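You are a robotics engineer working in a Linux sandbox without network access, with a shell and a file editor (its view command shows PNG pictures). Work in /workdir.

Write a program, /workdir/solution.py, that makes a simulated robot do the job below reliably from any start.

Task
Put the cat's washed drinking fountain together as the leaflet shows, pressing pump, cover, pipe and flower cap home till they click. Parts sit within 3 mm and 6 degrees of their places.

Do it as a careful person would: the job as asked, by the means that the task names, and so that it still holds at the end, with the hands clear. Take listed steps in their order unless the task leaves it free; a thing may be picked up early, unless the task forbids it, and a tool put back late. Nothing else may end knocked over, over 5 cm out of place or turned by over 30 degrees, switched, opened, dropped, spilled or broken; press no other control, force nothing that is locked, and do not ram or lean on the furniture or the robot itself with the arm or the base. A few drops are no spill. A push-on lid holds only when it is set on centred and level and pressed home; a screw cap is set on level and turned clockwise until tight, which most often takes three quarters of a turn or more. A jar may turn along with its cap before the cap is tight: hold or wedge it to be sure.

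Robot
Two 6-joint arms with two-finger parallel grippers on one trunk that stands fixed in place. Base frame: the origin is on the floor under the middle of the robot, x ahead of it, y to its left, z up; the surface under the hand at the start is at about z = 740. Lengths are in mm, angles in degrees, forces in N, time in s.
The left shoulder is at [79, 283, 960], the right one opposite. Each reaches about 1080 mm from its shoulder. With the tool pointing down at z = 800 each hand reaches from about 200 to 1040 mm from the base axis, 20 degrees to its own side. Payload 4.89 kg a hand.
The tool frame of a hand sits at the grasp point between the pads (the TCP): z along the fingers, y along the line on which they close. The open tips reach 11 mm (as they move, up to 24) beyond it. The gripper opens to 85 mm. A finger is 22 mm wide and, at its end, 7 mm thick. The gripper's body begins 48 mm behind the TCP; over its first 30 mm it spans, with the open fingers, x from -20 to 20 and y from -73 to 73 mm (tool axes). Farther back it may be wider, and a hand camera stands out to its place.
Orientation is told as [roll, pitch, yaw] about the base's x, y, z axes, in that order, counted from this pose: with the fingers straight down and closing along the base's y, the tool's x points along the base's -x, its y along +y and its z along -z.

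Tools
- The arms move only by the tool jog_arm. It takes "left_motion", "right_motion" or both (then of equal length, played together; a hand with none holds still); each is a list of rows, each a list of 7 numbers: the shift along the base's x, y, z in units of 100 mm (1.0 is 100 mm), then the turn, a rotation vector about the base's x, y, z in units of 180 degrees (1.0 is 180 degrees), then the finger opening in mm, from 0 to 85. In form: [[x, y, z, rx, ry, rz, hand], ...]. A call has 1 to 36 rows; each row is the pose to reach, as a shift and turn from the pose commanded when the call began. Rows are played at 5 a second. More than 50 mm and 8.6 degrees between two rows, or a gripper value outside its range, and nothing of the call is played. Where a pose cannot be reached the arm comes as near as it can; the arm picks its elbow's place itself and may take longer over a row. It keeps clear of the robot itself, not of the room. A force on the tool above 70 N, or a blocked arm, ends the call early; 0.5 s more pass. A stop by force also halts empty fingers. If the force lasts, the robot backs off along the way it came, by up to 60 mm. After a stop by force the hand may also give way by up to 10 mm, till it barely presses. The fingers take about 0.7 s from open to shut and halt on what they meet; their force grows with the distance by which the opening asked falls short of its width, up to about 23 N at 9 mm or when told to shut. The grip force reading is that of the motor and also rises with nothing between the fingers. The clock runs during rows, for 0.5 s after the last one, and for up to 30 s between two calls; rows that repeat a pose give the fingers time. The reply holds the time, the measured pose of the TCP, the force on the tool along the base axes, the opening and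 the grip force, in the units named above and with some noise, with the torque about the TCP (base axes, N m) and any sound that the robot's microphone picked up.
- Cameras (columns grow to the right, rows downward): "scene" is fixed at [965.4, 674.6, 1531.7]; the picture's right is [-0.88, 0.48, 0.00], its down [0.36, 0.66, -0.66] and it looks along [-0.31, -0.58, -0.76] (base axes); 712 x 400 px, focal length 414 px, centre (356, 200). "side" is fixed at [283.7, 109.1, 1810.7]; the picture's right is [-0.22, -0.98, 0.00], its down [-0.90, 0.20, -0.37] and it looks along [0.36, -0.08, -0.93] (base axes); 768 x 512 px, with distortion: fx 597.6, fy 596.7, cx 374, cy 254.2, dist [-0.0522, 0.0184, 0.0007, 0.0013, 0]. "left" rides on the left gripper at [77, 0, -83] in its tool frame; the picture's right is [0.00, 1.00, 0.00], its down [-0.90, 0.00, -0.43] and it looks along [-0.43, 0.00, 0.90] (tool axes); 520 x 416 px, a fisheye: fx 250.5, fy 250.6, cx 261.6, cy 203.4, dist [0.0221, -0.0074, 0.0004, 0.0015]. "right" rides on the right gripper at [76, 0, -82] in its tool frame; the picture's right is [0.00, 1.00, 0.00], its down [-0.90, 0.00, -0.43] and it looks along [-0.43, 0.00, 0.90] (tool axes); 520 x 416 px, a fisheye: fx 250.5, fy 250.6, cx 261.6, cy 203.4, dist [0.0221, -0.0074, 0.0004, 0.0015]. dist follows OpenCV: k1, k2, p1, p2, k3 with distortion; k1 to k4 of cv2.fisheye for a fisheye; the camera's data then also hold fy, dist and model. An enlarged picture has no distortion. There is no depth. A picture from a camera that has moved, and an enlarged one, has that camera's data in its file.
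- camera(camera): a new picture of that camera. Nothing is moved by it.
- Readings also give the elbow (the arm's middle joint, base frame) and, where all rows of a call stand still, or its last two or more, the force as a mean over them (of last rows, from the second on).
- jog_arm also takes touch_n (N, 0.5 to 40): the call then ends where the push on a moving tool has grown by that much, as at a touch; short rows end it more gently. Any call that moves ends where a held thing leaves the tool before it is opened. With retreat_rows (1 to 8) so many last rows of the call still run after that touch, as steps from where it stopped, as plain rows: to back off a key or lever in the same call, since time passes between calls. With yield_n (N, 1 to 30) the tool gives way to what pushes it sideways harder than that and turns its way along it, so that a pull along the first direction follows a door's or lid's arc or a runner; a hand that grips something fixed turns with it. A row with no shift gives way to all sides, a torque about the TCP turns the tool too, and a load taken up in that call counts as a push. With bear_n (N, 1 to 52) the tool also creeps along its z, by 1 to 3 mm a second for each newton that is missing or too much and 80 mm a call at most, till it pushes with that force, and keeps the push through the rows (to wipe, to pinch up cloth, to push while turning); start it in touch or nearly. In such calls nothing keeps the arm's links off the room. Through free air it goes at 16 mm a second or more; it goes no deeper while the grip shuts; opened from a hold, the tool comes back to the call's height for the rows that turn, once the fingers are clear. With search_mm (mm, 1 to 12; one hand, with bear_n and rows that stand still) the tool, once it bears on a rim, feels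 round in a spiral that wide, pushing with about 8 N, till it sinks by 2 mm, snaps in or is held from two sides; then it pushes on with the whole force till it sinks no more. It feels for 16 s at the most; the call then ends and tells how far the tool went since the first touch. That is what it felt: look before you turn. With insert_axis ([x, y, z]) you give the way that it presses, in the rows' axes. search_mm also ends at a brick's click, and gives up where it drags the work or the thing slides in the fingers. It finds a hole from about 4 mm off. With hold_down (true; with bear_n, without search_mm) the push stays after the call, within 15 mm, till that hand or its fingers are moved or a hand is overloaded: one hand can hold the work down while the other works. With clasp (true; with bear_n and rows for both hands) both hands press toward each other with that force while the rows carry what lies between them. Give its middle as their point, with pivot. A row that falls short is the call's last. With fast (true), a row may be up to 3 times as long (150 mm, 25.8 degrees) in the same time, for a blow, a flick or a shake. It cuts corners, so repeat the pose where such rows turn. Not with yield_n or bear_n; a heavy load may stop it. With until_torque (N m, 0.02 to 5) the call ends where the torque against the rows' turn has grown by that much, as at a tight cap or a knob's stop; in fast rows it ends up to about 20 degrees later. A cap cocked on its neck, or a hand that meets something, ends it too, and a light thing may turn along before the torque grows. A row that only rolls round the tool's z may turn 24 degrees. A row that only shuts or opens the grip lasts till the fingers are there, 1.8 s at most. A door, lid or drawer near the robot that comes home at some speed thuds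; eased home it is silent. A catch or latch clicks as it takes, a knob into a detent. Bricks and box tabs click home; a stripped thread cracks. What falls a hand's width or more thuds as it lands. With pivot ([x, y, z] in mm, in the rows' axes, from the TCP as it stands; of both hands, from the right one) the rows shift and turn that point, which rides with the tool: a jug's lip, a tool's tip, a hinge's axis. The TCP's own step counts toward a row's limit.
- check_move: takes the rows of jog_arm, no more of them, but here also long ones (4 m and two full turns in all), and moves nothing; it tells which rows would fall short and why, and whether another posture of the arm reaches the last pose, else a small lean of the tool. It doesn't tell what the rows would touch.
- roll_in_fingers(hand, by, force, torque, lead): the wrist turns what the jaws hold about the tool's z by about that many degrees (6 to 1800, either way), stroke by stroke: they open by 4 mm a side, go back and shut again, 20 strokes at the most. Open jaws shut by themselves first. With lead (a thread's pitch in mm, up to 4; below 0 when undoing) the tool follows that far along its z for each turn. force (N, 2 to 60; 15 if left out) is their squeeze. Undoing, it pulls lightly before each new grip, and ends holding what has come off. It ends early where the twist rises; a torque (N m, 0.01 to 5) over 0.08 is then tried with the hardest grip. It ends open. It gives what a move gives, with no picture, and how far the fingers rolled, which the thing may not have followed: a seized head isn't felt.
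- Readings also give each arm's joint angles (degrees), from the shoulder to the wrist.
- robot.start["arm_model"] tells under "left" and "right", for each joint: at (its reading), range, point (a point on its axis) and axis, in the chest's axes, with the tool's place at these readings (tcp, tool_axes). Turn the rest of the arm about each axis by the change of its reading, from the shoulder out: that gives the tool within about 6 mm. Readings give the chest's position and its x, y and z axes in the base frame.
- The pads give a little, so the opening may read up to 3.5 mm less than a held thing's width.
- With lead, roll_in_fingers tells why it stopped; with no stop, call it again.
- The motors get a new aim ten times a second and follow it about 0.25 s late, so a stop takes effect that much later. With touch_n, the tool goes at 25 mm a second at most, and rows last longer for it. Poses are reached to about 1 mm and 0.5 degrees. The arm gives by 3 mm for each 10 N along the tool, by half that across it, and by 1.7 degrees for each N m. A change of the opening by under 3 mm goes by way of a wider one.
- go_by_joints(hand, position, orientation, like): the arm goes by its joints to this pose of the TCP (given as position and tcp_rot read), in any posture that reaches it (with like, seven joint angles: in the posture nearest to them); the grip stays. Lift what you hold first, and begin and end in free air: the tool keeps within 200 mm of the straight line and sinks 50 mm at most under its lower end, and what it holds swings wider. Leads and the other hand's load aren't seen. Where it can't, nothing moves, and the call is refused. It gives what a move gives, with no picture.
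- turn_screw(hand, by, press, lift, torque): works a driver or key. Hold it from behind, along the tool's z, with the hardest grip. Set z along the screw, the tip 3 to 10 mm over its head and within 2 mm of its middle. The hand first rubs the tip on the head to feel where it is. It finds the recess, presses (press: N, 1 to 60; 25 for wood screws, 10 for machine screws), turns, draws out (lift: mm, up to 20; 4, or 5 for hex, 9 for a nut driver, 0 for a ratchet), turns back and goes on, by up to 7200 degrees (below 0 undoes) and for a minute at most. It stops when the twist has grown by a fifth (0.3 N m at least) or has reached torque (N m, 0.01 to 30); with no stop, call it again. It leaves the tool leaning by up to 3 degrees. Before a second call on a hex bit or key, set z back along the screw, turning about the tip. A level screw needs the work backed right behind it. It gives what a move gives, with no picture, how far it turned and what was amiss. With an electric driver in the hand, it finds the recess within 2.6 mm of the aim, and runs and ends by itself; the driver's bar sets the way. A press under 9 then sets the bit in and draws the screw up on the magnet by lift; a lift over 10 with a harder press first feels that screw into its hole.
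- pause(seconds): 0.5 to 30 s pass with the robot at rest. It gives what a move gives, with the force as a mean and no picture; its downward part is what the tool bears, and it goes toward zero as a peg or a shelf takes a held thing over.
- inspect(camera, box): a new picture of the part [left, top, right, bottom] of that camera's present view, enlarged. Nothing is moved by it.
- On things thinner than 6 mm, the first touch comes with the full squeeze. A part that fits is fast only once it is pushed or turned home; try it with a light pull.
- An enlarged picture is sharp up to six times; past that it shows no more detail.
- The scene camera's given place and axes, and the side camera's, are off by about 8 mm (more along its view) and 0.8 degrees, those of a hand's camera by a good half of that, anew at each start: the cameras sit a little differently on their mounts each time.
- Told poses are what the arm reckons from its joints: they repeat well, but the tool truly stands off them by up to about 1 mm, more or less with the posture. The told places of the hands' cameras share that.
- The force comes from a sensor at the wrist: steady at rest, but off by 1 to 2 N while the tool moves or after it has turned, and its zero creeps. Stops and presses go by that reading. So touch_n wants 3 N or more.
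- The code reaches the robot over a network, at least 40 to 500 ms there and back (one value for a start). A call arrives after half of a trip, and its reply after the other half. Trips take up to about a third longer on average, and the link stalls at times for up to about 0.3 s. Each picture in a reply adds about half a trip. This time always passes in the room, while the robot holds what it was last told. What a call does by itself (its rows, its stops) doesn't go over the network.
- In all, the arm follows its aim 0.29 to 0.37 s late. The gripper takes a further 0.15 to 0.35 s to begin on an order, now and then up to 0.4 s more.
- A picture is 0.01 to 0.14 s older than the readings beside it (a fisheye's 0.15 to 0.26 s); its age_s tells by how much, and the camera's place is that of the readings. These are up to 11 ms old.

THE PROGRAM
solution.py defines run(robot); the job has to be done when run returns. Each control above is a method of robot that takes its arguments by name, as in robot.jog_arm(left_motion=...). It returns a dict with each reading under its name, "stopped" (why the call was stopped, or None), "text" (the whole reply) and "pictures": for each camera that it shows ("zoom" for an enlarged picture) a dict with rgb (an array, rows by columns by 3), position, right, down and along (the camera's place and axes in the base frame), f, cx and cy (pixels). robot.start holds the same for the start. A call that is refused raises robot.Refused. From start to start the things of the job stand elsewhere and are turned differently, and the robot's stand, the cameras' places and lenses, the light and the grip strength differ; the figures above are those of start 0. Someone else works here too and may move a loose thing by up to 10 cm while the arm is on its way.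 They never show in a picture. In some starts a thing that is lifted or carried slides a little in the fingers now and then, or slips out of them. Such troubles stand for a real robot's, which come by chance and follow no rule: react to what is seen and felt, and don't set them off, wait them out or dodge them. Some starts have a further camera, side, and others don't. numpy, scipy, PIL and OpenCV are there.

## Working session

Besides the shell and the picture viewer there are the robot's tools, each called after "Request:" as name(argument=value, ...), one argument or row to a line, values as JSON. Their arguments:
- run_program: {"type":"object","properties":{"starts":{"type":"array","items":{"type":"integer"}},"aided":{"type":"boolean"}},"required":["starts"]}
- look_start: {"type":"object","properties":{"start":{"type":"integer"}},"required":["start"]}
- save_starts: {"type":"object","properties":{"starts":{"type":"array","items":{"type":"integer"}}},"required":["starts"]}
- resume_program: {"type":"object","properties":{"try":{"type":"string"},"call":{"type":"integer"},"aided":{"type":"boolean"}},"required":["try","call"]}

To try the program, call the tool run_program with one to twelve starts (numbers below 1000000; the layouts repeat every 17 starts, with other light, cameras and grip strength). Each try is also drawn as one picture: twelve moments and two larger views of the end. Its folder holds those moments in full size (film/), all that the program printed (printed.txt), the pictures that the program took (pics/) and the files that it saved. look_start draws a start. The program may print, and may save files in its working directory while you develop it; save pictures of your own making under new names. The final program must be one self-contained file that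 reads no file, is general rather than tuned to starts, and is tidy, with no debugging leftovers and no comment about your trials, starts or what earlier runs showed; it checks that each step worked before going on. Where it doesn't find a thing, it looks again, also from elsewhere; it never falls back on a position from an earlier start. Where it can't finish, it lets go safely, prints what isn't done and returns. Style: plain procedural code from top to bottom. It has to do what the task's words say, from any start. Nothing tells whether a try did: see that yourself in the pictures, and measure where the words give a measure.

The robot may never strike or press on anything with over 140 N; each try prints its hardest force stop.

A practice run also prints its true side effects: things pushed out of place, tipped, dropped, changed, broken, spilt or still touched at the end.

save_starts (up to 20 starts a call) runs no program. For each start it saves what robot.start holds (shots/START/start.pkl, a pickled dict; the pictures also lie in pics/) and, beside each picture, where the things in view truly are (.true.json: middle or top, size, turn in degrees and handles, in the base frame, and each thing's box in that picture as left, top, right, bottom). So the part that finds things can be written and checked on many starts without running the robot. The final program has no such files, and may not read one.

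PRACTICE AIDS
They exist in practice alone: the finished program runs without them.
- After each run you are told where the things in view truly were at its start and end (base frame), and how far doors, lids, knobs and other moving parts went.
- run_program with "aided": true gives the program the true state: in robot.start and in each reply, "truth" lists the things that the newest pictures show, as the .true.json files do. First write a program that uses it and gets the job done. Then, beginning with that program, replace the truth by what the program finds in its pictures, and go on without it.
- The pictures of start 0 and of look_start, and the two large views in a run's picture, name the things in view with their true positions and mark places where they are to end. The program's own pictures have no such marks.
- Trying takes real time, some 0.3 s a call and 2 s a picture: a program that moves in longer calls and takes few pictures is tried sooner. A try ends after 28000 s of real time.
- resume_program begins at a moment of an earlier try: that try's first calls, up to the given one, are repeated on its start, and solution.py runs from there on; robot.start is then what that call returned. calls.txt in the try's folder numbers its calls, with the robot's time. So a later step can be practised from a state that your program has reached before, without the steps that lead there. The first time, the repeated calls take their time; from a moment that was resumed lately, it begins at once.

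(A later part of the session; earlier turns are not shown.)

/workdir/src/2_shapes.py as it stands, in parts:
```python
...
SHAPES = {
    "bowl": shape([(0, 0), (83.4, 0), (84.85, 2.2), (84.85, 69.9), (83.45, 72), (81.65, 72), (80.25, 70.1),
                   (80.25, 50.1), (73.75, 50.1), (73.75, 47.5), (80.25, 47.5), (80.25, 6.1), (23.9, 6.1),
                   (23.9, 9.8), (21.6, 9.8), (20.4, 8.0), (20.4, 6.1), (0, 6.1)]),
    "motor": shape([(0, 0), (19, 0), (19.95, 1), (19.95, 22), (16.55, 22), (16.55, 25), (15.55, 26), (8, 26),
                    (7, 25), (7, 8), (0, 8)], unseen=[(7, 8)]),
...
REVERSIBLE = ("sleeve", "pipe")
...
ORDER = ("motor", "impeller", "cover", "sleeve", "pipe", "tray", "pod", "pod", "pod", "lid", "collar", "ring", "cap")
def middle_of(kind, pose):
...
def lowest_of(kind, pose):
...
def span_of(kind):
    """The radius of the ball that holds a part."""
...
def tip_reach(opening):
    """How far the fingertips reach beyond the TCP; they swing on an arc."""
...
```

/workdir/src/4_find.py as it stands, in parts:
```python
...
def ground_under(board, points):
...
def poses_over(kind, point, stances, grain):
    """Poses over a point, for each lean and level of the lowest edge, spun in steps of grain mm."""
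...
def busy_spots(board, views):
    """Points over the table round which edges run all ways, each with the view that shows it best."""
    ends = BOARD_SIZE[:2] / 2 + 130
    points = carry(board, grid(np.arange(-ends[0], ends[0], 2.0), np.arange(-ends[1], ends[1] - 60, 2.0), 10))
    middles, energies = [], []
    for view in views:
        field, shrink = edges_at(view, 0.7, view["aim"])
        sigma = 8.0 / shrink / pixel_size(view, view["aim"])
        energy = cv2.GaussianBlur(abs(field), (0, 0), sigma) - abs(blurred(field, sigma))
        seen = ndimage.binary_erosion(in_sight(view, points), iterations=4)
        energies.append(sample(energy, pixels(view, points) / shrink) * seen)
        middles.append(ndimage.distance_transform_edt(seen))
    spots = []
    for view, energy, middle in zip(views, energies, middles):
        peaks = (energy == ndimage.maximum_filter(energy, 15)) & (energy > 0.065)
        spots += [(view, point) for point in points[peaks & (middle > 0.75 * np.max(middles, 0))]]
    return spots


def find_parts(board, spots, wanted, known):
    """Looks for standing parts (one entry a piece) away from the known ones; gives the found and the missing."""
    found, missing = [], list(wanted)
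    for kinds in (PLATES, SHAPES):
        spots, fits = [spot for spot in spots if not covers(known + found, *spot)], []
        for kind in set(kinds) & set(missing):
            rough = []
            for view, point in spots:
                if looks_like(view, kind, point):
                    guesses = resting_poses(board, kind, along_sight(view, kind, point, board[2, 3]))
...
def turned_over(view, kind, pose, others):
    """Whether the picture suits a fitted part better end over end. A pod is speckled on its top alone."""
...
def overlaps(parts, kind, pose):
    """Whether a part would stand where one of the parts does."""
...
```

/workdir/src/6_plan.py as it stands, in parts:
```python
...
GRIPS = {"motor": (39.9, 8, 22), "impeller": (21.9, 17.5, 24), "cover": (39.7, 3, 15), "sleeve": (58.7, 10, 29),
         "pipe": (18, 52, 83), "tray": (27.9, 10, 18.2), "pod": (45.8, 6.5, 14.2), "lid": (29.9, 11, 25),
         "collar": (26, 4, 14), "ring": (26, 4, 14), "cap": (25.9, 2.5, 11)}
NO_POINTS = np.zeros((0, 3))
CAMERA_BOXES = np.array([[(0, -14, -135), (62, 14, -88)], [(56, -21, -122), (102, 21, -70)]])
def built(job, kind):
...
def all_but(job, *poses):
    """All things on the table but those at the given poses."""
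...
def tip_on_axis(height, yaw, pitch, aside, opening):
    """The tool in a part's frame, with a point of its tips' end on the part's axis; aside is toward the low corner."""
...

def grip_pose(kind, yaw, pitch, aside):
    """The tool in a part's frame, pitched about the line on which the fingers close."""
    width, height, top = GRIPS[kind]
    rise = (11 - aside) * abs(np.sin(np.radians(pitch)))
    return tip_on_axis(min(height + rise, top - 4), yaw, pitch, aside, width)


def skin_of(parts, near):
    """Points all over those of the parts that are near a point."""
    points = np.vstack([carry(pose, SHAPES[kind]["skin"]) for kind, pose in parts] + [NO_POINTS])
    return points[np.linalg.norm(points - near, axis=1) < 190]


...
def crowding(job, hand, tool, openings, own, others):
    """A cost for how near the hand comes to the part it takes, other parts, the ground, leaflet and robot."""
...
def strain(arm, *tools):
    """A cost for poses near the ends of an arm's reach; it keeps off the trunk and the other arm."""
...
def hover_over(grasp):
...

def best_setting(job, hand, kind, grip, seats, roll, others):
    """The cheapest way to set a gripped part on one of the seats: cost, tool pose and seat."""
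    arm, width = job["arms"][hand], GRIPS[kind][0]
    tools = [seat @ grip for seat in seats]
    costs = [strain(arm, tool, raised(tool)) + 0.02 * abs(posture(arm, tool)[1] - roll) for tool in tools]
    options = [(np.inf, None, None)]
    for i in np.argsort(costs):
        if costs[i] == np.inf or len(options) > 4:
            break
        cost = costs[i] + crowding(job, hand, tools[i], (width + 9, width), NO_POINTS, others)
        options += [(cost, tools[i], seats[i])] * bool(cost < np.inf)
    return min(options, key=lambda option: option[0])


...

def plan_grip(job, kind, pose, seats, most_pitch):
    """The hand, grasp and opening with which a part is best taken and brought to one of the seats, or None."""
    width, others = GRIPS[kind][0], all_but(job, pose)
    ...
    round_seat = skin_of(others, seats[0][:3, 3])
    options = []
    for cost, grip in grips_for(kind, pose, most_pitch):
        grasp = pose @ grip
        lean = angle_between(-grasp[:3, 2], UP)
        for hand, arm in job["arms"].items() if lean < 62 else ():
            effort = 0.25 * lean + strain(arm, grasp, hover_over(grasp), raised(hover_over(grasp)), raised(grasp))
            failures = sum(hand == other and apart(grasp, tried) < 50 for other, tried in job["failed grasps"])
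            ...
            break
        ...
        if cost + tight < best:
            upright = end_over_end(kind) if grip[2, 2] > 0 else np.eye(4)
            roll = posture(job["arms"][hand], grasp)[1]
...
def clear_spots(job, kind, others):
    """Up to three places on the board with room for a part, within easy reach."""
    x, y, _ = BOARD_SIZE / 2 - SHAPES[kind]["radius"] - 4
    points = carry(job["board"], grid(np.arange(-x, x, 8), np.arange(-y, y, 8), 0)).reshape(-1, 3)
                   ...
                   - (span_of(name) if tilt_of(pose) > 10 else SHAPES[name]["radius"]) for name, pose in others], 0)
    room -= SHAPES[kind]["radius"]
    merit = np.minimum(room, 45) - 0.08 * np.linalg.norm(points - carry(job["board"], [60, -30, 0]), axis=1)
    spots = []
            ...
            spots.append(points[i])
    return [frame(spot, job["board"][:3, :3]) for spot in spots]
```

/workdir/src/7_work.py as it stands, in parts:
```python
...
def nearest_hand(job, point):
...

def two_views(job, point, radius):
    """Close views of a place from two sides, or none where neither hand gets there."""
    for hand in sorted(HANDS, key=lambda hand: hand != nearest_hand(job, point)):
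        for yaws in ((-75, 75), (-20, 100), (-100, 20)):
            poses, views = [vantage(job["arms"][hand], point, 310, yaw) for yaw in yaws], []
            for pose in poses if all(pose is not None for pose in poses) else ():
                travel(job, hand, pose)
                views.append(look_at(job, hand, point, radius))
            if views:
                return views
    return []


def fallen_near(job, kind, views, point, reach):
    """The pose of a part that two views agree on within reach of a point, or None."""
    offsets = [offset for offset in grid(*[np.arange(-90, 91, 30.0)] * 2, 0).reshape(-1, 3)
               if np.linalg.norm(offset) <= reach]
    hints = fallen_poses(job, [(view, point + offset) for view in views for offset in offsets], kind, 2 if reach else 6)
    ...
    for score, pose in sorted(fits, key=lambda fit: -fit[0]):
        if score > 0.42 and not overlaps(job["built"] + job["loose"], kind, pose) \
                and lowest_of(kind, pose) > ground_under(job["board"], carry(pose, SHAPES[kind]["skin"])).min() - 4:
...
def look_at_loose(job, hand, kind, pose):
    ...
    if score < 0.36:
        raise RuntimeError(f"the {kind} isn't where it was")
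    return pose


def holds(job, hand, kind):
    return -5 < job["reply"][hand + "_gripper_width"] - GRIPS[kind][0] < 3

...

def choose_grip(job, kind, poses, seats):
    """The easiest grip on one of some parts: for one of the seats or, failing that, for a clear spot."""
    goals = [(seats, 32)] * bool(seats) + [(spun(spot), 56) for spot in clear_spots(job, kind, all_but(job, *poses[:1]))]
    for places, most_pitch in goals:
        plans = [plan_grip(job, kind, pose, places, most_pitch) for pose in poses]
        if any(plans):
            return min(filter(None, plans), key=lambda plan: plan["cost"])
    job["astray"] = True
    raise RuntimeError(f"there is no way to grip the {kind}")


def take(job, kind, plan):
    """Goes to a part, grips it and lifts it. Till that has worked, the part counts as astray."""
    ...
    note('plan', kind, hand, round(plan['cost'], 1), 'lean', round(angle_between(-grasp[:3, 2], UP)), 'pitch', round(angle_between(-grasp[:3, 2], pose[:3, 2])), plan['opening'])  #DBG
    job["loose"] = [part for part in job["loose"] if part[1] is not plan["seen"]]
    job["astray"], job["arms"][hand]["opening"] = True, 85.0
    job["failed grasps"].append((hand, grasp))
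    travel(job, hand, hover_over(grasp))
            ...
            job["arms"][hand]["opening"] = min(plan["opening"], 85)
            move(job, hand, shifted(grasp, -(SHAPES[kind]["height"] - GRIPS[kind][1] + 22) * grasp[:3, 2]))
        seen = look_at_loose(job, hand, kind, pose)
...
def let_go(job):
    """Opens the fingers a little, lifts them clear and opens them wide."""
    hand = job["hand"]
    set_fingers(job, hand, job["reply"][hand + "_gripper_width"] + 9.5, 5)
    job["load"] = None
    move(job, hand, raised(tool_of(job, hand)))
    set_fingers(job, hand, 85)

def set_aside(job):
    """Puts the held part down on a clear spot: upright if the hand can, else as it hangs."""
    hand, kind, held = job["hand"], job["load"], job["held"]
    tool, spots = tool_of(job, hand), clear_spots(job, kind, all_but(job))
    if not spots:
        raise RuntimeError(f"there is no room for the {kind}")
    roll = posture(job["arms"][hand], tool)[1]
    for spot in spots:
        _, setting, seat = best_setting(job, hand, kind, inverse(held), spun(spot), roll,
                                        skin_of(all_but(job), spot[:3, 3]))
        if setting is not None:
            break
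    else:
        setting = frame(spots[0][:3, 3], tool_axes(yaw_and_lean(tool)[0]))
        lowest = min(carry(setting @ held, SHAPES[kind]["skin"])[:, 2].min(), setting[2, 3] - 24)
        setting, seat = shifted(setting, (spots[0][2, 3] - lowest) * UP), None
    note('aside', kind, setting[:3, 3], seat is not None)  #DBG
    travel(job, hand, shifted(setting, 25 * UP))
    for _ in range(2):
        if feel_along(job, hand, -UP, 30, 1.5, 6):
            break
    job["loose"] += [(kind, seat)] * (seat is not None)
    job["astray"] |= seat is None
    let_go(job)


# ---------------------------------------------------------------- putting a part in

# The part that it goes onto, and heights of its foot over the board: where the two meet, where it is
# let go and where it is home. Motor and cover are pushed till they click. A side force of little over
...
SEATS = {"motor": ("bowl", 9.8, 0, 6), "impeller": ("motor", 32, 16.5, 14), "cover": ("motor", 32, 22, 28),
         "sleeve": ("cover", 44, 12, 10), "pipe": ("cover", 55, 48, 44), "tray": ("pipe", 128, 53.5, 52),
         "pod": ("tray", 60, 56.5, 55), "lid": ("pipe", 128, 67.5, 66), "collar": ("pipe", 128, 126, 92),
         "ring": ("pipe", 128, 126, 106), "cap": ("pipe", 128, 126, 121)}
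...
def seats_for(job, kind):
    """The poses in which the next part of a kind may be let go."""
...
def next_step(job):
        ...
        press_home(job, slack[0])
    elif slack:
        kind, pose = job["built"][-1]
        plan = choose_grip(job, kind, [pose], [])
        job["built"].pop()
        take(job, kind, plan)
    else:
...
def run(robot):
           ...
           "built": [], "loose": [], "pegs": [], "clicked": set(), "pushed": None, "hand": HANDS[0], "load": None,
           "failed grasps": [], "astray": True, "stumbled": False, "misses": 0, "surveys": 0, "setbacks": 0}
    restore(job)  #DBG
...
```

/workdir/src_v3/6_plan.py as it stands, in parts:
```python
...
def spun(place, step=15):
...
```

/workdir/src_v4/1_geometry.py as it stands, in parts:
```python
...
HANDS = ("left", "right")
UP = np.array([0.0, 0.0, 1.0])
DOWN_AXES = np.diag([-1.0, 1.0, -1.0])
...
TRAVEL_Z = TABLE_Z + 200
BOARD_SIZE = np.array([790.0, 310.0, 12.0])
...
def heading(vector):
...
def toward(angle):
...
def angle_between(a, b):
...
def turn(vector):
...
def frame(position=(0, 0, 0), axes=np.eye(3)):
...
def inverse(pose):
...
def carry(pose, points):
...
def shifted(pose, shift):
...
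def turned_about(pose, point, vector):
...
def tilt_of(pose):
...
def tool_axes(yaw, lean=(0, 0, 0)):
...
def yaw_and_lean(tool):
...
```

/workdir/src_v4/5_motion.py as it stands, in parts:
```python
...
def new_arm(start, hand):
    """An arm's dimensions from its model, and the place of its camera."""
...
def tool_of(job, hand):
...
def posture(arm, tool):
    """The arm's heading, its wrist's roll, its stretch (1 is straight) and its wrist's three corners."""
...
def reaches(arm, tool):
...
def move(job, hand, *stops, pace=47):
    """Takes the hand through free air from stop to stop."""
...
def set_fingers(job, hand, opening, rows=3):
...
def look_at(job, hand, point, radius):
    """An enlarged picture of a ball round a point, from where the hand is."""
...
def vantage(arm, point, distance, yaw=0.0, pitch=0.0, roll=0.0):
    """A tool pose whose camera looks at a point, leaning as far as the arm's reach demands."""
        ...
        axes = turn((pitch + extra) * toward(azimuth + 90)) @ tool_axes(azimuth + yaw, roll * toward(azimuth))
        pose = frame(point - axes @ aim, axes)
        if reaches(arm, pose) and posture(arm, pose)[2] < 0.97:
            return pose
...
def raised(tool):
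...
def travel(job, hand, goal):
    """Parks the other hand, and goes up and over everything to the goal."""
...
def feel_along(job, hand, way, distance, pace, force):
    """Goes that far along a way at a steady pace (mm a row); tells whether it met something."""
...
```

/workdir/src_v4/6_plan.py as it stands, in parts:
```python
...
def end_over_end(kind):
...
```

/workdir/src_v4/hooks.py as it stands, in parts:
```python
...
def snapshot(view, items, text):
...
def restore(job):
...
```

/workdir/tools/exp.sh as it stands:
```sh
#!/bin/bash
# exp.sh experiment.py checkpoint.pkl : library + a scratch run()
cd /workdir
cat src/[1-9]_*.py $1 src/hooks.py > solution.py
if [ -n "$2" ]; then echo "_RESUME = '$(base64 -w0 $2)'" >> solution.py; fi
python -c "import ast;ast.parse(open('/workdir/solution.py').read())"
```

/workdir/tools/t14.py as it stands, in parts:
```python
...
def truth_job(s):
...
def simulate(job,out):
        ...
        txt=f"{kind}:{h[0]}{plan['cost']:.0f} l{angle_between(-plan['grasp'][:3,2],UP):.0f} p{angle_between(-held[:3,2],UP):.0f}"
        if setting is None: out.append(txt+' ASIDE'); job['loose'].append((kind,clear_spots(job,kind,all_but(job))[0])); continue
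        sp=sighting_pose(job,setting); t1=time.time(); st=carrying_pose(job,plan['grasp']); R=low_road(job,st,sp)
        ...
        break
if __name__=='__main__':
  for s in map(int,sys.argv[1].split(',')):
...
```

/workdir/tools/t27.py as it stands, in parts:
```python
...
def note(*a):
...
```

```bash
cd /workdir; python - <<'EOF'
p='/workdir/src/7_work.py'; s=open(p).read()
old=s[s.index('def two_views('):s.index('def fallen_near(')]
new='''def two_views(job, point, radius):
    """Close views of a place from two sides, or none where neither hand gets there."""
    views = []
    for hand in sorted(HANDS, key=lambda hand: hand != nearest_hand(job, point)):
        for yaws in ((-75, 75), (-20, 100), (-100, 20)):
            try:
                poses = [vantage(job["arms"][hand], point, 310, yaw) for yaw in yaws]
            except RuntimeError:
                continue
            for pose in poses:
                travel(job, hand, pose)
                views.append(look_at(job, hand, point, radius))
            return views
    return views


'''
s=s.replace(old,new)
s=s.replace("if score > 0.42 and not overlaps(job","if score > 0.38 and not overlaps(job")
s=s.replace('''        raise RuntimeError(f"the {kind} isn't where it was")
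    return pose''','''        raise RuntimeError(f"the {kind} isn't where it was")
    if turned_over(view, kind, pose, others):
        job["loose"].append((kind, pose @ end_over_end(kind)))
        job["astray"] = False
        raise RuntimeError(f"the {kind} lies the other way up")
    return pose''')
old=s[s.index('def choose_grip('):s.index('def take(')]
new='''def choose_grip(job, kind, poses, seats):
    """The easiest grip on one of some parts: for one of the seats or, failing that, for a clear spot."""
    for places, most_pitch in [(seats, 32)] * bool(seats) + [(places, 56) for places in rests_for(job, kind, poses[:1])]:
        plans = [plan_grip(job, kind, pose, places, most_pitch) for pose in poses]
        if any(plans):
            return min(filter(None, plans), key=lambda plan: plan["cost"])
    job["astray"] = True
    raise RuntimeError(f"there is no way to grip the {kind}")


'''
s=s.replace(old,new)
s=s.replace('''    job["astray"], job["arms"][hand]["opening"] = True, 85.0
    job["failed grasps"].append((hand, grasp))''','''    job["astray"], job["last seen"], job["arms"][hand]["opening"] = True, grasp[:3, 3], 85.0
    job["failed grasps"].append((hand, grasp))''')
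s=s.replace('''            move(job, hand, shifted(grasp, -(SHAPES[kind]["height"] - GRIPS[kind][1] + 22) * grasp[:3, 2]))''','''            x, _, z = carry(inverse(grasp) @ pose, SHAPES[kind]["skin"]).T
            move(job, hand, grasp @ frame([0, 0, z[abs(x) < 15].min() - tip_reach(GRIPS[kind][0]) - 22]))''')
s=s.replace('''    set_fingers(job, hand, job["reply"][hand + "_gripper_width"] + 9.5, 5)
    job["load"] = None''','''    set_fingers(job, hand, job["reply"][hand + "_gripper_width"] + 9.5, 5)
    if job["load"]:
        job["last seen"], job["load"] = (tool_of(job, hand) @ job["held"])[:3, 3], None''')
old=s[s.index('def set_aside('):s.index('# ---------------------------------------------------------------- putting a part in')]
new='''def set_aside(job):
    """Puts the held part down on a clear spot, as nearly upright as the hand can; only then is its pose known."""
    hand, kind, held = job["hand"], job["load"], job["held"]
    tool, rests = tool_of(job, hand), rests_for(job, kind)
    if not rests:
        raise RuntimeError(f"there is no room for the {kind}")
    roll = posture(job["arms"][hand], tool)[1]
    for seats in rests:
        _, setting, seat = best_setting(job, hand, kind, inverse(held), seats, roll,
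                                        skin_of(all_but(job), seats[0][:3, 3]))
        if setting is not None:
            break
    else:
        setting = frame(rests[0][0][:3, 3], tool_axes(yaw_and_lean(tool)[0]))
        lowest = min(lowest_of(kind, setting @ held), setting[2, 3] - 24)
        setting = shifted(setting, (job["board"][2, 3] - lowest) * UP)
    note('aside', kind, setting[:3, 3], seat is not None and round(tilt_of(seat)), 'lean', round(angle_between(-setting[:3, 2], UP)))  #DBG
    travel(job, hand, shifted(setting, 25 * UP))
    for _ in range(2):
        if feel_along(job, hand, -UP, 30, 1.5, 6):
            break
    if seat is not None and tilt_of(seat) < 5:
        job["loose"].append((kind, seat))
    else:
        job["astray"] = True
    let_go(job)


'''
s=s.replace(old,new)
s=s.replace('''    elif slack:
        kind, pose = job["built"][-1]
        plan = choose_grip(job, kind, [pose], [])
        job["built"].pop()
        take(job, kind, plan)''','''    elif slack:
        on_top = [part for part in job["loose"] if np.linalg.norm((part[1] - built(job, "bowl"))[:2, 3]) < 85]
        kind, pose = (job["built"] + on_top)[-1]
        take(job, kind, choose_grip(job, kind, [pose], []))''')
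s=s.replace('''    job["loose"] = [part for part in job["loose"] if part[1] is not plan["seen"]]''','''    for place in ("loose", "built"):
        job[place] = [part for part in job[place] if part[1] is not plan["seen"]]''')
s=s.replace('''           "failed grasps": [], "astray": True, "stumbled": False, "misses": 0, "surveys": 0, "setbacks": 0}''','''           "last seen": None, "failed grasps": [], "astray": True, "stumbled": False,
           "misses": 0, "surveys": 0, "setbacks": 0}''')
open(p,'w').write(s)

p='/workdir/src/6_plan.py'; s=open(p).read()
old=s[s.index('def grip_pose('):s.index('def skin_of(')]
new='''def grip_pose(kind, yaw, pitch, aside):
    """The tool in a part's frame, pitched about the line on which the fingers close: from above, aside or below."""
    width, height, top = GRIPS[kind]
    if abs(pitch) > 120:
        return tip_on_axis((height + top) / 2, yaw, pitch, -aside, width) @ frame([0, 0, 2])
    if abs(pitch) > 60:
        return tip_on_axis((height + top) / 2, yaw, pitch, 0, width) @ frame([0, 0, 6])
    rise = (11 - aside) * abs(np.sin(np.radians(pitch)))
    return tip_on_axis(min(height + rise, top - 4), yaw, pitch, aside, width)


'''
s=s.replace(old,new)
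old=s[s.index('def best_setting('):s.index('def plan_grip(')]
new='''def lean_of(tool):
    return np.degrees(np.arccos(np.clip(-tool[2, 2], -1, 1)))


def best_setting(job, hand, kind, grip, seats, roll, others):
    """The cheapest way to set a gripped part on one of the seats: cost, tool pose and seat."""
    arm, width = job["arms"][hand], GRIPS[kind][0]
    tools = [seat @ grip for seat in seats]
    most_lean = min(min(map(lean_of, tools)) + 3, MOST_LEAN)
    costs = [strain(arm, tool, raised(tool)) + 0.02 * abs(posture(arm, tool)[1] - roll)
             if lean_of(tool) < most_lean else np.inf for tool in tools]
    options = [(np.inf, None, None)]
    for i in np.argsort(costs):
        if costs[i] == np.inf or len(options) > 4:
            break
        cost = costs[i] + crowding(job, hand, tools[i], (width + 9, width), NO_POINTS, others)
        options += [(cost, tools[i], seats[i])] * bool(cost < np.inf)
    return min(options, key=lambda option: option[0])


def grips_for(kind, pose, tilt, most_pitch):
    """Grips on a part as it rests from which it can be set down at a tilt; each with a cost, in the part's frame."""
    downhill = heading(pose[2, :3]) if 5 < tilt_of(pose) < 175 else 0
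    grips = []
    for pitch in [pitch for pitch in range(-176, 180, 8) if abs(abs(pitch) - tilt) <= most_pitch]:
        usual, cost = min(90 - abs(90 - abs(pitch)), 38.5) / 3.5, 0.5 * abs(abs(pitch) - tilt)
        for aside in (usual, usual / 2, 0) if tilt_of(pose) > 30 and 0 < abs(pitch) < 60 else (usual,):
            grips += [(cost, grip_pose(kind, downhill + yaw, pitch, aside)) for yaw in range(0, 360, 15)]
    if kind in REVERSIBLE:
        grips += [(cost, end_over_end(kind) @ grip) for cost, grip in grips]
    return grips


'''
s=s.replace(old,new)
s=s.replace('''    for cost, grip in grips_for(kind, pose, most_pitch):
        grasp = pose @ grip
        lean = angle_between(-grasp[:3, 2], UP)
        for hand, arm in job["arms"].items() if lean < 62 else ():
            effort = 0.25 * lean + strain(arm, grasp, hover_over(grasp), raised(hover_over(grasp)), raised(grasp))''','''    for cost, grip in grips_for(kind, pose, round(tilt_of(seats[0])), most_pitch):
        grasp = pose @ grip
        for hand, arm in job["arms"].items() if lean_of(grasp) < MOST_LEAN else ():
            hover = hover_over(grasp)
            effort = 0.25 * lean_of(grasp) + strain(arm, grasp, hover, raised(hover), raised(grasp))''')
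s=s.replace('''upright = end_over_end(kind) if grip[2, 2] > 0 else np.eye(4)''','''upright = end_over_end(kind) if kind in REVERSIBLE and grip[2, 2] > 0 else np.eye(4)''')
s=s.replace('''NO_POINTS = np.zeros((0, 3))''','''MOST_LEAN = 62
NO_POINTS = np.zeros((0, 3))''')
s=s.replace('''    return [frame(spot, job["board"][:3, :3]) for spot in spots]''','''    return spots


def rests_for(job, kind, leaving=()):
    """Sets of poses in which a part may be put down, one for each clear spot: upright, on its side, on its head."""
    spots, rests = clear_spots(job, kind, all_but(job, *leaving)), []
    for tilt in (0, 90, 180) if kind in TURNABLE else (0, 90) if kind in REVERSIBLE else (0,):
        leans = [tilt * toward(way) for way in range(0, 360, 20 if tilt == 90 else 360)]
        for spot in spots:
            poses = poses_over(kind, spot, [(lean, spot[2]) for lean in leans], np.inf)
            rests.append([seat for pose in poses for seat in spun(pose)])
    return rests''')
s=s.replace('''    x, y, _ = BOARD_SIZE / 2 - SHAPES[kind]["radius"] - 4''','''    x, y, _ = BOARD_SIZE / 2 - span_of(kind) - 4''')
s=s.replace('''    room -= SHAPES[kind]["radius"]
''','''    room -= span_of(kind)
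''')
open(p,'w').write(s)

p='/workdir/src/5_motion.py'; s=open(p).read()
s=s.replace('''        pose = frame(point - axes @ aim, axes)
        if reaches(arm, pose) and posture(arm, pose)[2] < 0.97:''','''        pose = frame(np.maximum(point - axes @ aim, [-np.inf, -np.inf, TRAVEL_Z - 22]), axes)
        if strain(arm, pose) < np.inf and posture(arm, pose)[2] < 0.97:''')
open(p,'w').write(s)
EOF
cd tools; python - <<'EOF'
s=open('t14.py').read()
s=s.replace("job['loose'].append((kind,clear_spots(job,kind,all_but(job))[0]))","job['loose'].append((kind,rests_for(job,kind)[0][0]))")
open('t14.py','w').write(s)
EOF
cat > t30.py <<'EOF'
from t14 import *
# vantages of calibration and survey on all layouts
for s in range(17):
    job=truth_job(s); out=[]; bowl=built(job,'bowl')
    def tryv(tag,h,*a):
        try: p=vantage(job['arms'][h],*a); l=lean_of(p); out.append(f'{tag}:{l:.0f}') if l>31 else 0
        except RuntimeError: out.append(tag+' FAIL')
    for h in HANDS:
        for an in ((-80, 0, 0), (0, 0, 20), (0, -10, -20), (80, 0, 0)): tryv(f'cal {h[0]}{an[0]}',h,middle_of('bowl',bowl),280,*an)
        for y in (60,-60): tryv(f'chk {h[0]}{y}',h,middle_of('bowl',bowl),270,y)
    tryv('board',nearest_hand(job,bowl[:3,3]),bowl[:3,3]-[40,0,0],430)
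    for i,(along, across, yaw) in enumerate(((0, -20, 0), (40, -50, 35), (-40, 20, -35))):
        for x in (-320,0,320):
            p=carry(job['board'],[x+along,across,0]); tryv(f'sv{i} {x}',nearest_hand(job,p),p,400,yaw)
    print(s,' | '.join(out))
EOF
python t30.py; (OMP_NUM_THREADS=1 python t14.py 0,1,2,3,4,5,6,7 > /tmp/a.txt 2>&1 &); OMP_NUM_THREADS=1 python t14.py 8,9,10,11,12,13,14,15,16; cat /tmp/a.txt
```

```text
0 
1 
2 
3 cal r0 FAIL
4 
5 
6 
7 
8 
9 
10 
11 
12 
13 
14 
15 
16 
8 9s tray:l27 l16 p16 | pod:l19 l8 p8 | collar:l22 l18 p24
9 9s impeller:l28 l8 p8 | pod:l24 l9 p16 | pod:l33 l32 p32 ASIDE
10 9s pod:l20 l8 p8 | collar:l26 l22 p24
11 9s motor:l21 l32 p0 | tray:l20 l16 p16 | pod:l20 l21 p0 | collar:l28 l24 p24
12 9s pod:r22 l31 p0 | pod:r24 l8 p8 | pod:l33 l24 p24 | collar:l22 l16 p16
13 9s motor:l22 l8 p8 | cover:l24 l14 p8 | tray:r17 l8 p8 | pod:l45 l32 p32 | collar:l19 l6 p16 | cap:r23 l35 p8
14 10s motor:l24 l19 p0 | cover:l25 l18 p8 | pod:l24 l8 p8 | pod:r37 l24 p24 | collar:l27 l24 p24 | ring:r14 l8 p8
15 9s pod:l18 l18 p0 | pod:r29 l16 p16 | ring:l11 l8 p8
16 8s motor:l26 l26 p0 | tray:r30 l24 p24 | pod:r19 l8 p8 | pod:l35 l34 p40 | collar:l26 l17 p24
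0 9s cover:l22 l28 p8 | pod:l20 l20 p0 | collar:l17 l9 p16
1 10s motor:l22 l17 p8 | cover:r25 l28 p0 | tray:r15 l8 p8 | pod:l34 l21 p24 | pod:l25 l32 p32 ASIDE | cap:l27 l33 p8
2 9s pod:l19 l8 p8 | pod:l31 l24 p24
3 8s pod:l29 l16 p40 | collar:l10 l14 p0
4 9s cover:l25 l17 p8 | tray:r15 l8 p8 | pod:r24 l8 p8 | pod:l39 l24 p24 | collar:l20 l13 p16
5 10s tray:r15 l8 p8 | pod:r22 l8 p8 | pod:l33 l15 p24 | pod:l22 l24 p24 ASIDE | collar:l34 l24 p24
6 9s sleeve:r6 l23 p0 | tray:r12 l8 p8 | pod:r18 l22 p0 | pod:r25 l8 p8 | pod:l33 l16 p16
7 10s impeller:l30 l44 p32 ASIDE | cover:r53 l32 p32 | pod:r26 l16 p16 | collar:r25 l24 p24
```

```bash
cd /workdir/tools; cat > /tmp/x.py <<'EOF'
from t14 import *
for s in range(17):
    job=truth_job(s); bowl=built(job,'bowl'); row=[]
    for h in HANDS:
      arm=job['arms'][h]; point=middle_of('bowl',bowl)
      for yaw,pitch,roll in ((-80, 0, 0), (0, 0, 20), (0, -10, -20), (80, 0, 0)):
        azimuth = posture(arm, frame(point, DOWN_AXES))[0]; aim = carry(arm["mount"], [0, -0.15 * 280, 280])
        axes = turn((pitch) * toward(azimuth + 90)) @ tool_axes(azimuth + yaw, roll * toward(azimuth))
        pose = frame(point - axes @ aim, axes); w=posture(arm,pose)[3][0]
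        row.append(int(-np.sign(arm['base'][1])*w[1]))
    print(s,bowl[:2,3],row)
EOF
PYTHONPATH=. python /tmp/x.py
```

```text
Traceback (most recent call last):
  File "/tmp/x.py", line 1, in <module>
    from t14 import *
  File "/workdir/tools/t14.py", line 1, in <module>
    from core import *
  File "/workdir/tools/core.py", line 2, in <module>
    sys.path.insert(0,'/workdir/tools'); from mont import mont
                                         ^^^^^^^^^^^^^^^^^^^^^
  File "/workdir/tools/mont.py", line 1, in <module>
    import sys, cv2, numpy as np
ModuleNotFoundError: No module named 'cv2'
```

```bash
cd /workdir/tools; cp /tmp/x.py x.py; python x.py
```

```text
0 [684. -55.] [49, 182, -110, 58, -49, -194, 58, -61]
1 [ 719. -161.] [155, 281, -3, 165, -155, -307, -30, -167]
2 [ 684. -125.] [119, 245, -40, 129, -119, -268, -1, -131]
3 [522. 295.] [-300, -148, -440, -289, 298, 192, 336, 290]
4 [ 719. -161.] [155, 281, -3, 165, -155, -305, -29, -166]
5 [ 719. -161.] [156, 282, -2, 165, -156, -307, -31, -166]
6 [ 684. -125.] [120, 245, -40, 128, -119, -267, 0, -130]
7 [ 648. -231.] [225, 341, 69, 235, -225, -378, -92, -237]
8 [ 684. -125.] [120, 246, -39, 128, -120, -268, 0, -129]
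9 [719. -90.] [84, 216, -74, 94, -85, -232, 30, -95]
10 [ 684. -125.] [119, 246, -39, 129, -119, -269, -1, -131]
11 [719. -19.] [13, 150, -145, 23, -14, -157, 90, -24]
12 [ 719. -231.] [225, 345, 67, 234, -225, -377, -90, -236]
13 [ 719. -161.] [156, 281, -3, 164, -155, -306, -30, -166]
14 [ 684. -196.] [191, 311, 32, 199, -191, -341, -60, -200]
15 [648. -90.] [84, 213, -74, 94, -85, -231, 26, -95]
16 [ 719. -161.] [155, 280, -3, 165, -154, -307, -30, -168]
```

```bash
cd /workdir; python - <<'EOF'
p='/workdir/src/5_motion.py'; s=open(p).read()
s=s.replace("if strain(arm, pose) < np.inf and posture(arm, pose)[2] < 0.97:","if reaches(arm, pose) and posture(arm, pose)[2] < 0.97:")
open(p,'w').write(s)
p='/workdir/src/7_work.py'; s=open(p).read()
old=s[s.index('def two_views('):s.index('def fallen_near(')]
new='''def two_views(job, point, radius):
    """Close views of a place from two sides, or none where neither hand gets there."""
    for hand in sorted(HANDS, key=lambda hand: hand != nearest_hand(job, point)):
        arm, views = job["arms"][hand], []
        for yaws in ((-75, 75), (-20, 100), (-100, 20)):
            try:
                poses = [vantage(arm, point, 310, yaw) for yaw in yaws]
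            except RuntimeError:
                continue
            if strain(arm, *poses) < np.inf:
                for pose in poses:
                    travel(job, hand, pose)
                    views.append(look_at(job, hand, point, radius))
                return views
    return []


'''
s=s.replace(old,new)
open(p,'w').write(s)
EOF
cd tools; cat > t31.py <<'EOF'
from t14 import *
# offline: planning from fallen poses, step by step until the seat
def chain(job,kind,pose):
    out=[]; job=dict(job); job['loose']=[q for q in job['loose']]
    i=[k for k,_ in job['loose']].index(kind); job['loose'].pop(i)
    for rep in range(5):
        job['loose'].append((kind,pose)); seats=seats_for(job,kind); t0=time.time()
        try: plan=choose_grip(job,kind,[pose],seats)
        except RuntimeError: out.append(f'NONE {time.time()-t0:.0f}s'); break
        job['loose'].pop(); h=job['hand']=plan['hand']; held=inverse(plan['grasp'])@plan['pose']
        txt=f"{h[0]}{plan['cost']:.0f} l{lean_of(plan['grasp']):.0f} p{angle_between(-held[:3,2],UP):.0f} {time.time()-t0:.0f}s"
        c,setting,seat=best_setting(job,h,kind,inverse(held),seats,0,skin_of(all_but(job),seats[0][:3,3]))
        if setting is not None: out.append(txt+' SEAT'); break
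        for S in rests_for(job,kind):
            c,setting,seat=best_setting(job,h,kind,inverse(held),S,0,skin_of(all_but(job),S[0][:3,3]))
            if setting is not None: break
        else: out.append(txt+' HANG'); break
        out.append(txt+f' -> t{tilt_of(seat):.0f} l{lean_of(setting):.0f}'); pose=seat
    return ' | '.join(out)
def stage(s,kind):
    job=truth_job(s)
    for k in ORDER[:ORDER.index(kind)]:
        seat=seats_for(job,k)[0].copy(); seat[2,3]=752+SEATS[k][3]; job['built'].append((k,seat)); job['loose'].pop([n for n,_ in job['loose']].index(k))
    return job
if __name__=='__main__':
  for s in map(int,sys.argv[1].split(',')):
    for kind in sys.argv[2].split(','):
        job=stage(s,kind); b=built(job,'bowl')[:3,3]; own=[p for k,p in job['loose'] if k==kind][0]
        floor={'pod':8,'cap':22}.get(kind); floor=6.1 if floor is None else 52+floor
        R=SHAPES[kind]['radius']
        for tag,pt,tilt,way in [('board',np.r_[own[:2,3],ground_under(job['board'],own[:3,3])],180,0),('board',np.r_[own[:2,3],ground_under(job['board'],own[:3,3])],90,40),
            ('bowl',b+[-50,0,floor],180,0),('bowl',b+[-50,0,floor],90,0),('bowl',b+[0,50,floor],90,0),('bowl',b+[0,50,floor],0,0),('wall',b+[0,79-R,floor],0,0),('wall',b+[-(77-R),0,floor],90,0),('wall',b+[-(77-R),0,floor],90,90)]:
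            if tilt==180 and kind in REVERSIBLE: continue
            pose=poses_over(kind,pt,[(tilt*toward(way),pt[2])],np.inf)[0]
            print(s,kind,tag,tilt,way,':',chain(job,kind,pose),flush=True)
EOF
(OMP_NUM_THREADS=1 timeout 560 python t31.py 0 motor,impeller,cover > /tmp/a.txt 2>&1 &); OMP_NUM_THREADS=1 timeout 560 python t31.py 5 pod,cap,sleeve; sleep 15; cat /tmp/a.txt
```

```text
5 pod board 180 0 : NONE 2s
5 pod board 90 40 : l9 l6 p96 0s -> t90 l8 | l2 l2 p88 2s -> t90 l2 | l2 l2 p88 2s -> t90 l2 | l2 l2 p88 2s -> t90 l2 | l2 l2 p88 2s -> t90 l2
5 pod bowl 180 0 : r39 l52 p128 1s -> t90 l38 | r45 l58 p32 1s SEAT
5 pod bowl 90 0 : r70 l58 p32 0s SEAT
5 pod bowl 90 0 : r55 l37 p56 1s SEAT
5 pod bowl 0 0 : r16 l0 p0 1s SEAT
5 pod wall 0 0 : r26 l0 p0 1s SEAT
5 pod wall 90 0 : r69 l58 p32 0s SEAT
5 pod wall 90 90 : r2 l2 p88 1s -> t90 l2 | l70 l37 p56 1s SEAT
5 cap board 180 0 : r3 l4 p176 14s -> t180 l4 | r3 l4 p176 13s -> t180 l4 | r3 l4 p176 14s -> t180 l4 | r3 l4 p176 14s -> t180 l4 | r3 l4 p176 13s -> t180 l4
5 cap board 90 40 : r37 l42 p48 0s SEAT
5 cap bowl 180 0 : r6 l4 p176 7s -> t180 l4 | r3 l4 p176 14s -> t180 l4 | r3 l4 p176 13s -> t180 l4 | r3 l4 p176 13s -> t180 l4 | r3 l4 p176 12s -> t180 l4
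5 cap bowl 90 0 : NONE 6s
5 cap bowl 90 0 : r18 l2 p88 2s -> t90 l2 | r38 l34 p56 0s SEAT
5 cap bowl 0 0 : r25 l0 p0 1s SEAT
5 cap wall 0 0 : r29 l8 p8 1s SEAT
5 cap wall 90 0 : r44 l34 p56 3s SEAT
5 cap wall 90 90 : r11 l2 p88 1s -> t90 l2 | r2 l2 p88 1s -> t90 l2 | r2 l2 p88 1s -> t90 l2 | r2 l2 p88 1s -> t90 l2 | r2 l2 p88 1s -> t90 l2
5 sleeve board 90 40 : r45 l58 p32 0s SEAT
5 sleeve bowl 90 0 : NONE 12s
5 sleeve bowl 90 0 : r42 l42 p48 1s -> t0 l48 | r0 l0 p0 0s SEAT
5 sleeve bowl 0 0 : r58 l40 p40 3s -> t0 l40 | r0 l0 p0 0s SEAT
5 sleeve wall 0 0 : r57 l40 p40 3s -> t0 l40 | r0 l0 p0 0s SEAT
5 sleeve wall 90 0 : NONE 11s
5 sleeve wall 90 90 : r25 l18 p72 3s -> t90 l19 | r36 l42 p48 0s -> t0 l48 | r0 l0 p0 0s SEAT
0 motor board 180 0 : r35 l52 p128 1s -> t90 l38 | r50 l59 p32 0s SEAT
0 motor board 90 40 : r42 l37 p56 0s -> t0 l56 | r9 l0 p0 0s SEAT
0 motor bowl 180 0 : r44 l28 p152 4s -> t180 l28 | r37 l52 p128 1s -> t90 l38 | r52 l34 p56 0s -> t0 l56 | r9 l0 p0 0s SEAT
0 motor bowl 90 0 : NONE 6s
0 motor bowl 90 0 : r33 l26 p64 2s -> t90 l26 | l56 l58 p32 0s SEAT
0 motor bowl 0 0 : r52 l32 p32 2s SEAT
0 motor wall 0 0 : NONE 10s
0 motor wall 90 0 : NONE 5s
0 motor wall 90 90 : r44 l26 p64 1s -> t90 l26 | l56 l58 p32 0s SEAT
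0 impeller board 180 0 : r4 l4 p176 14s -> t180 l4 | r4 l4 p176 12s -> t180 l4 | r4 l4 p176 12s -> t180 l4 | r4 l4 p176 11s -> t180 l4 | r4 l4 p176 12s -> t180 l4
0 impeller board 90 40 : r43 l42 p48 0s -> t0 l48 | r15 l0 p0 0s SEAT
0 impeller bowl 180 0 : r34 l12 p168 4s -> t180 l12 | r4 l4 p176 11s -> t180 l4 | r4 l4 p176 10s -> t180 l4 | r4 l4 p176 11s -> t180 l4 | r4 l4 p176 10s -> t180 l4
0 impeller bowl 90 0 : NONE 4s
0 impeller bowl 90 0 : r20 l2 p88 1s -> t90 l2 | l45 l34 p56 0s -> t0 l56 | l15 l0 p0 0s SEAT
0 impeller bowl 0 0 : r40 l24 p24 1s SEAT
0 impeller wall 0 0 : NONE 8s
0 impeller wall 90 0 : NONE 4s
0 impeller wall 90 90 : r40 l18 p72 1s -> t90 l18 | l39 l58 p32 0s -> t0 l32 | l15 l0 p0 0s SEAT
0 cover board 180 0 : r36 l44 p136 1s -> t90 l46 | r45 l58 p32 0s SEAT
0 cover board 90 40 : r7 l2 p88 1s -> t90 l2 | r2 l2 p88 1s -> t90 l2 | r2 l2 p88 1s -> t90 l2 | r2 l2 p88 1s -> t90 l2 | r2 l2 p88 1s -> t90 l2
0 cover bowl 180 0 : r42 l28 p152 5s -> t180 l28 | r35 l60 p120 1s -> t90 l31 | r2 l2 p88 1s -> t90 l2 | r2 l2 p88 1s -> t90 l2 | r2 l2 p88 1s -> t90 l2
0 cover bowl 90 0 : NONE 5s
0 cover bowl 90 0 : r34 l34 p56 2s -> t90 l34 | l45 l59 p32 0s SEAT
0 cover bowl 0 0 : r55 l24 p24 1s SEAT
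0 cover wall 0 0 : NONE 9s
0 cover wall 90 0 : NONE 5s
0 cover wall 90 90 : NONE 3s
```

```bash
cd /workdir; ls runs/042_start5/film | head -20; ls runs/042_start5/pics | wc -l; python - <<'EOF'
import cv2
a=cv2.imread('/workdir/start0/pics/000_scene.png'); b=cv2.imread('/workdir/start0/pics/000_left.png'); print(a.shape,b.shape)
EOF
python tools/mont.py v/a.png 2 1.3 runs/042_start5/film/$(ls runs/042_start5/film | sed -n 3p) runs/042_start5/film/$(ls runs/042_start5/film | sed -n 7p) start0/pics/000_left.png
```

```text
00_0s.png
01_45s.png
02_104s.png
03_133s.png
04_188s.png
05_277s.png
06_386s.png
07_535s.png
08_739s.png
09_866s.png
10_1014s.png
11_1165s.png
394
(400, 712, 3) (416, 520, 3)
```

View /workdir/v/a.png

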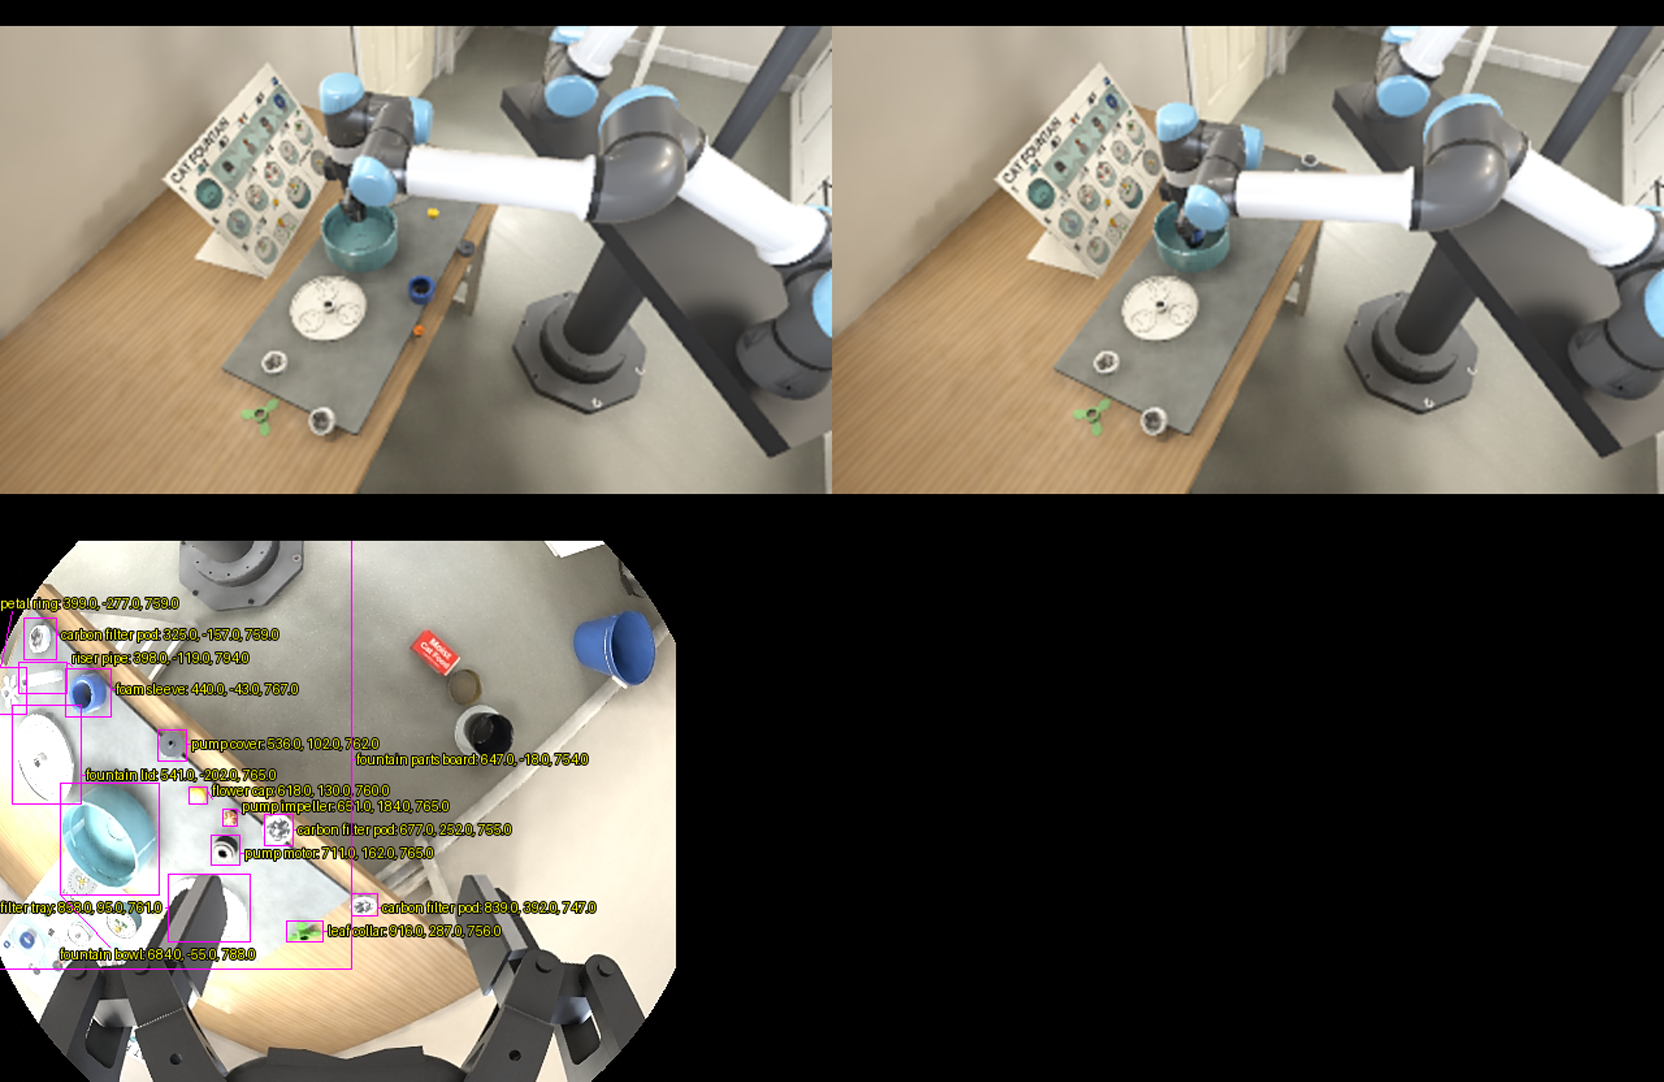

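```bash
cd /workdir; ls exp; cat > exp/e30.py <<'EOF'

def run(robot):
    job = {"robot": robot, "reply": robot.start, "arms": {hand: new_arm(robot.start, hand) for hand in HANDS}, "load": None, "hand": "left", "clicked": set(), "pushed": None}
    restore(job)
    P = np.array([560., -60., 1080.])
    # the left camera looks level toward -y at the right gripper
    arm = job['arms']['left']
    cam = frame(P + [0, 300, 40], np.column_stack([[-1, 0, 0], [0, 0, -1], [0, -1, 0]]))
    cam = turned_about(cam, cam[:3, 3], [18, 0, 0])
    tool = frame(P + [0, 260, -20], tool_axes(-90, [-40, 0, 0]))
    note(reaches(arm, tool), (tool @ arm['mount'])[:3])
    move(job, 'left', tool)
    for yaw in (-90, 0):
        move(job, 'right', frame(P + [0, 0, -120], tool_axes(yaw)))
        for opening in (85, 48, 26):
            set_fingers(job, 'right', opening, 6)
            T = tool_of(job, 'right')
            view = look_at(job, 'left', carry(T, [0, 0, -45]), 100)
            view['aim'] = (T, job['reply']['right_gripper_width'])
            snapshot(view, [], f'hand {yaw} {opening}')
EOF
tools/exp.sh exp/e30.py runs/042_start5/ck_36_survey.pkl; python - <<'EOF'
import pickle
j=pickle.load(open('/workdir/runs/042_start5/ck_36_survey.pkl','rb')); print(j['arms'])
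EOF
```

```text
e1.py
e10.py
e11.py
e12.py
e13.py
e14.py
e15.py
e2.py
e3.py
e4.py
e5.py
e6.py
e7.py
e8.py
e9.py
{'left': {'correction': array([[ 9.99998015e-01,  2.29786808e-04, -1.97935831e-03,
        -7.75733733e-01],
       [-2.22113700e-04,  9.99992464e-01,  3.87591125e-03,
        -3.31121208e+00],
       [ 1.98023403e-03, -3.87546391e-03,  9.99990530e-01,
         7.26611170e-01],
       [ 0.00000000e+00,  0.00000000e+00,  0.00000000e+00,
         1.00000000e+00]]), 'opening': 85.0}, 'right': {'correction': array([[ 9.99995985e-01,  2.93251454e-05, -2.83364660e-03,
         5.86260412e-01],
       [-5.67810548e-06,  9.99965182e-01,  8.34473913e-03,
         3.22879883e+00],
       [ 2.83379265e-03, -8.34468953e-03,  9.99961167e-01,
        -6.83098857e+00],
       [ 0.00000000e+00,  0.00000000e+00,  0.00000000e+00,
         1.00000000e+00]]), 'opening': 85.0}}
```

Request:
run_program(
  starts=[5],
  aided=true,
)

```text
start 5: the program ran to its end; ended at 28 s after 17 calls; force stops 0; side effects: none; picture: runs/043_start5/film.png
truly, at the start (base frame, mm): pump impeller middle [672.0, 105.0, 753.0], turned -154.0 degrees; foam sleeve middle [635.0, 18.0, 767.0], turned -52.0 degrees; filter tray middle [835.0, -12.0, 761.0], turned 53.0 degrees; carbon filter pod middle [904.0, 221.0, 758.0], turned -160.0 degrees; carbon filter pod middle [965.0, 78.0, 759.0], turned -53.0 degrees; carbon filter pod middle [344.0, -325.0, 759.0], turned -24.0 degrees; fountain lid middle [607.0, -332.0, 765.0], turned 132.0 degrees; leaf collar middle [1010.0, 174.0, 747.0], turned 93.0 degrees; petal ring middle [474.0, -430.0, 759.0], turned 51.0 degrees; pump motor middle [576.0, -64.0, 765.0], turned -112.0 degrees; pump cover middle [489.0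, -66.0, 753.0], turned 66.0 degrees; riser pipe middle [433.0, -225.0, 794.0], turned -135.0 degrees; flower cap middle [527.0, -190.0, 760.0], turned -8.0 degrees; fountain bowl middle [719.0, -161.0, 788.0], turned -135.0 degrees; cat fountain leaflet middle [895.0, -369.0, 873.0], turned -127.0 degrees; fountain parts board middle [682.0, -124.0, 754.0], turned -135.0 degrees
truly, at the end (base frame, mm): pump impeller middle [672.0, 105.0, 753.0], turned -154.0 degrees; foam sleeve middle [635.0, 18.0, 767.0], turned -52.0 degrees; filter tray middle [835.0, -12.0, 761.0], turned 53.0 degrees; carbon filter pod middle [904.0, 221.0, 758.0], turned -160.0 degrees; carbon filter pod middle [965.0, 78.0, 759.0], turned -53.0 degrees; carbon filter pod middle [344.0, -325.0, 759.0], turned -24.0 degrees; fountain lid middle [607.0, -332.0, 765.0], turned 132.0 degrees; leaf collar middle [1010.0, 174.0, 747.0], turned 93.0 degrees; petal ring middle [474.0, -430.0, 759.0], turned 51.0 degrees; pump motor middle [576.0, -64.0, 765.0], turned -112.0 degrees; pump cover middle [489.0, -66.0, 753.0], turned 66.0 degrees; riser pipe middle [433.0, -225.0, 794.0], turned -135.0 degrees; flower cap middle [527.0, -190.0, 760.0], turned -8.0 degrees; fountain parts board middle [682.0, -124.0, 754.0], turned -135.0 degrees; fountain bowl middle [719.0, -161.0, 788.0], turned -135.0 degrees
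sim 27.4 cpu 0 calls 15
```

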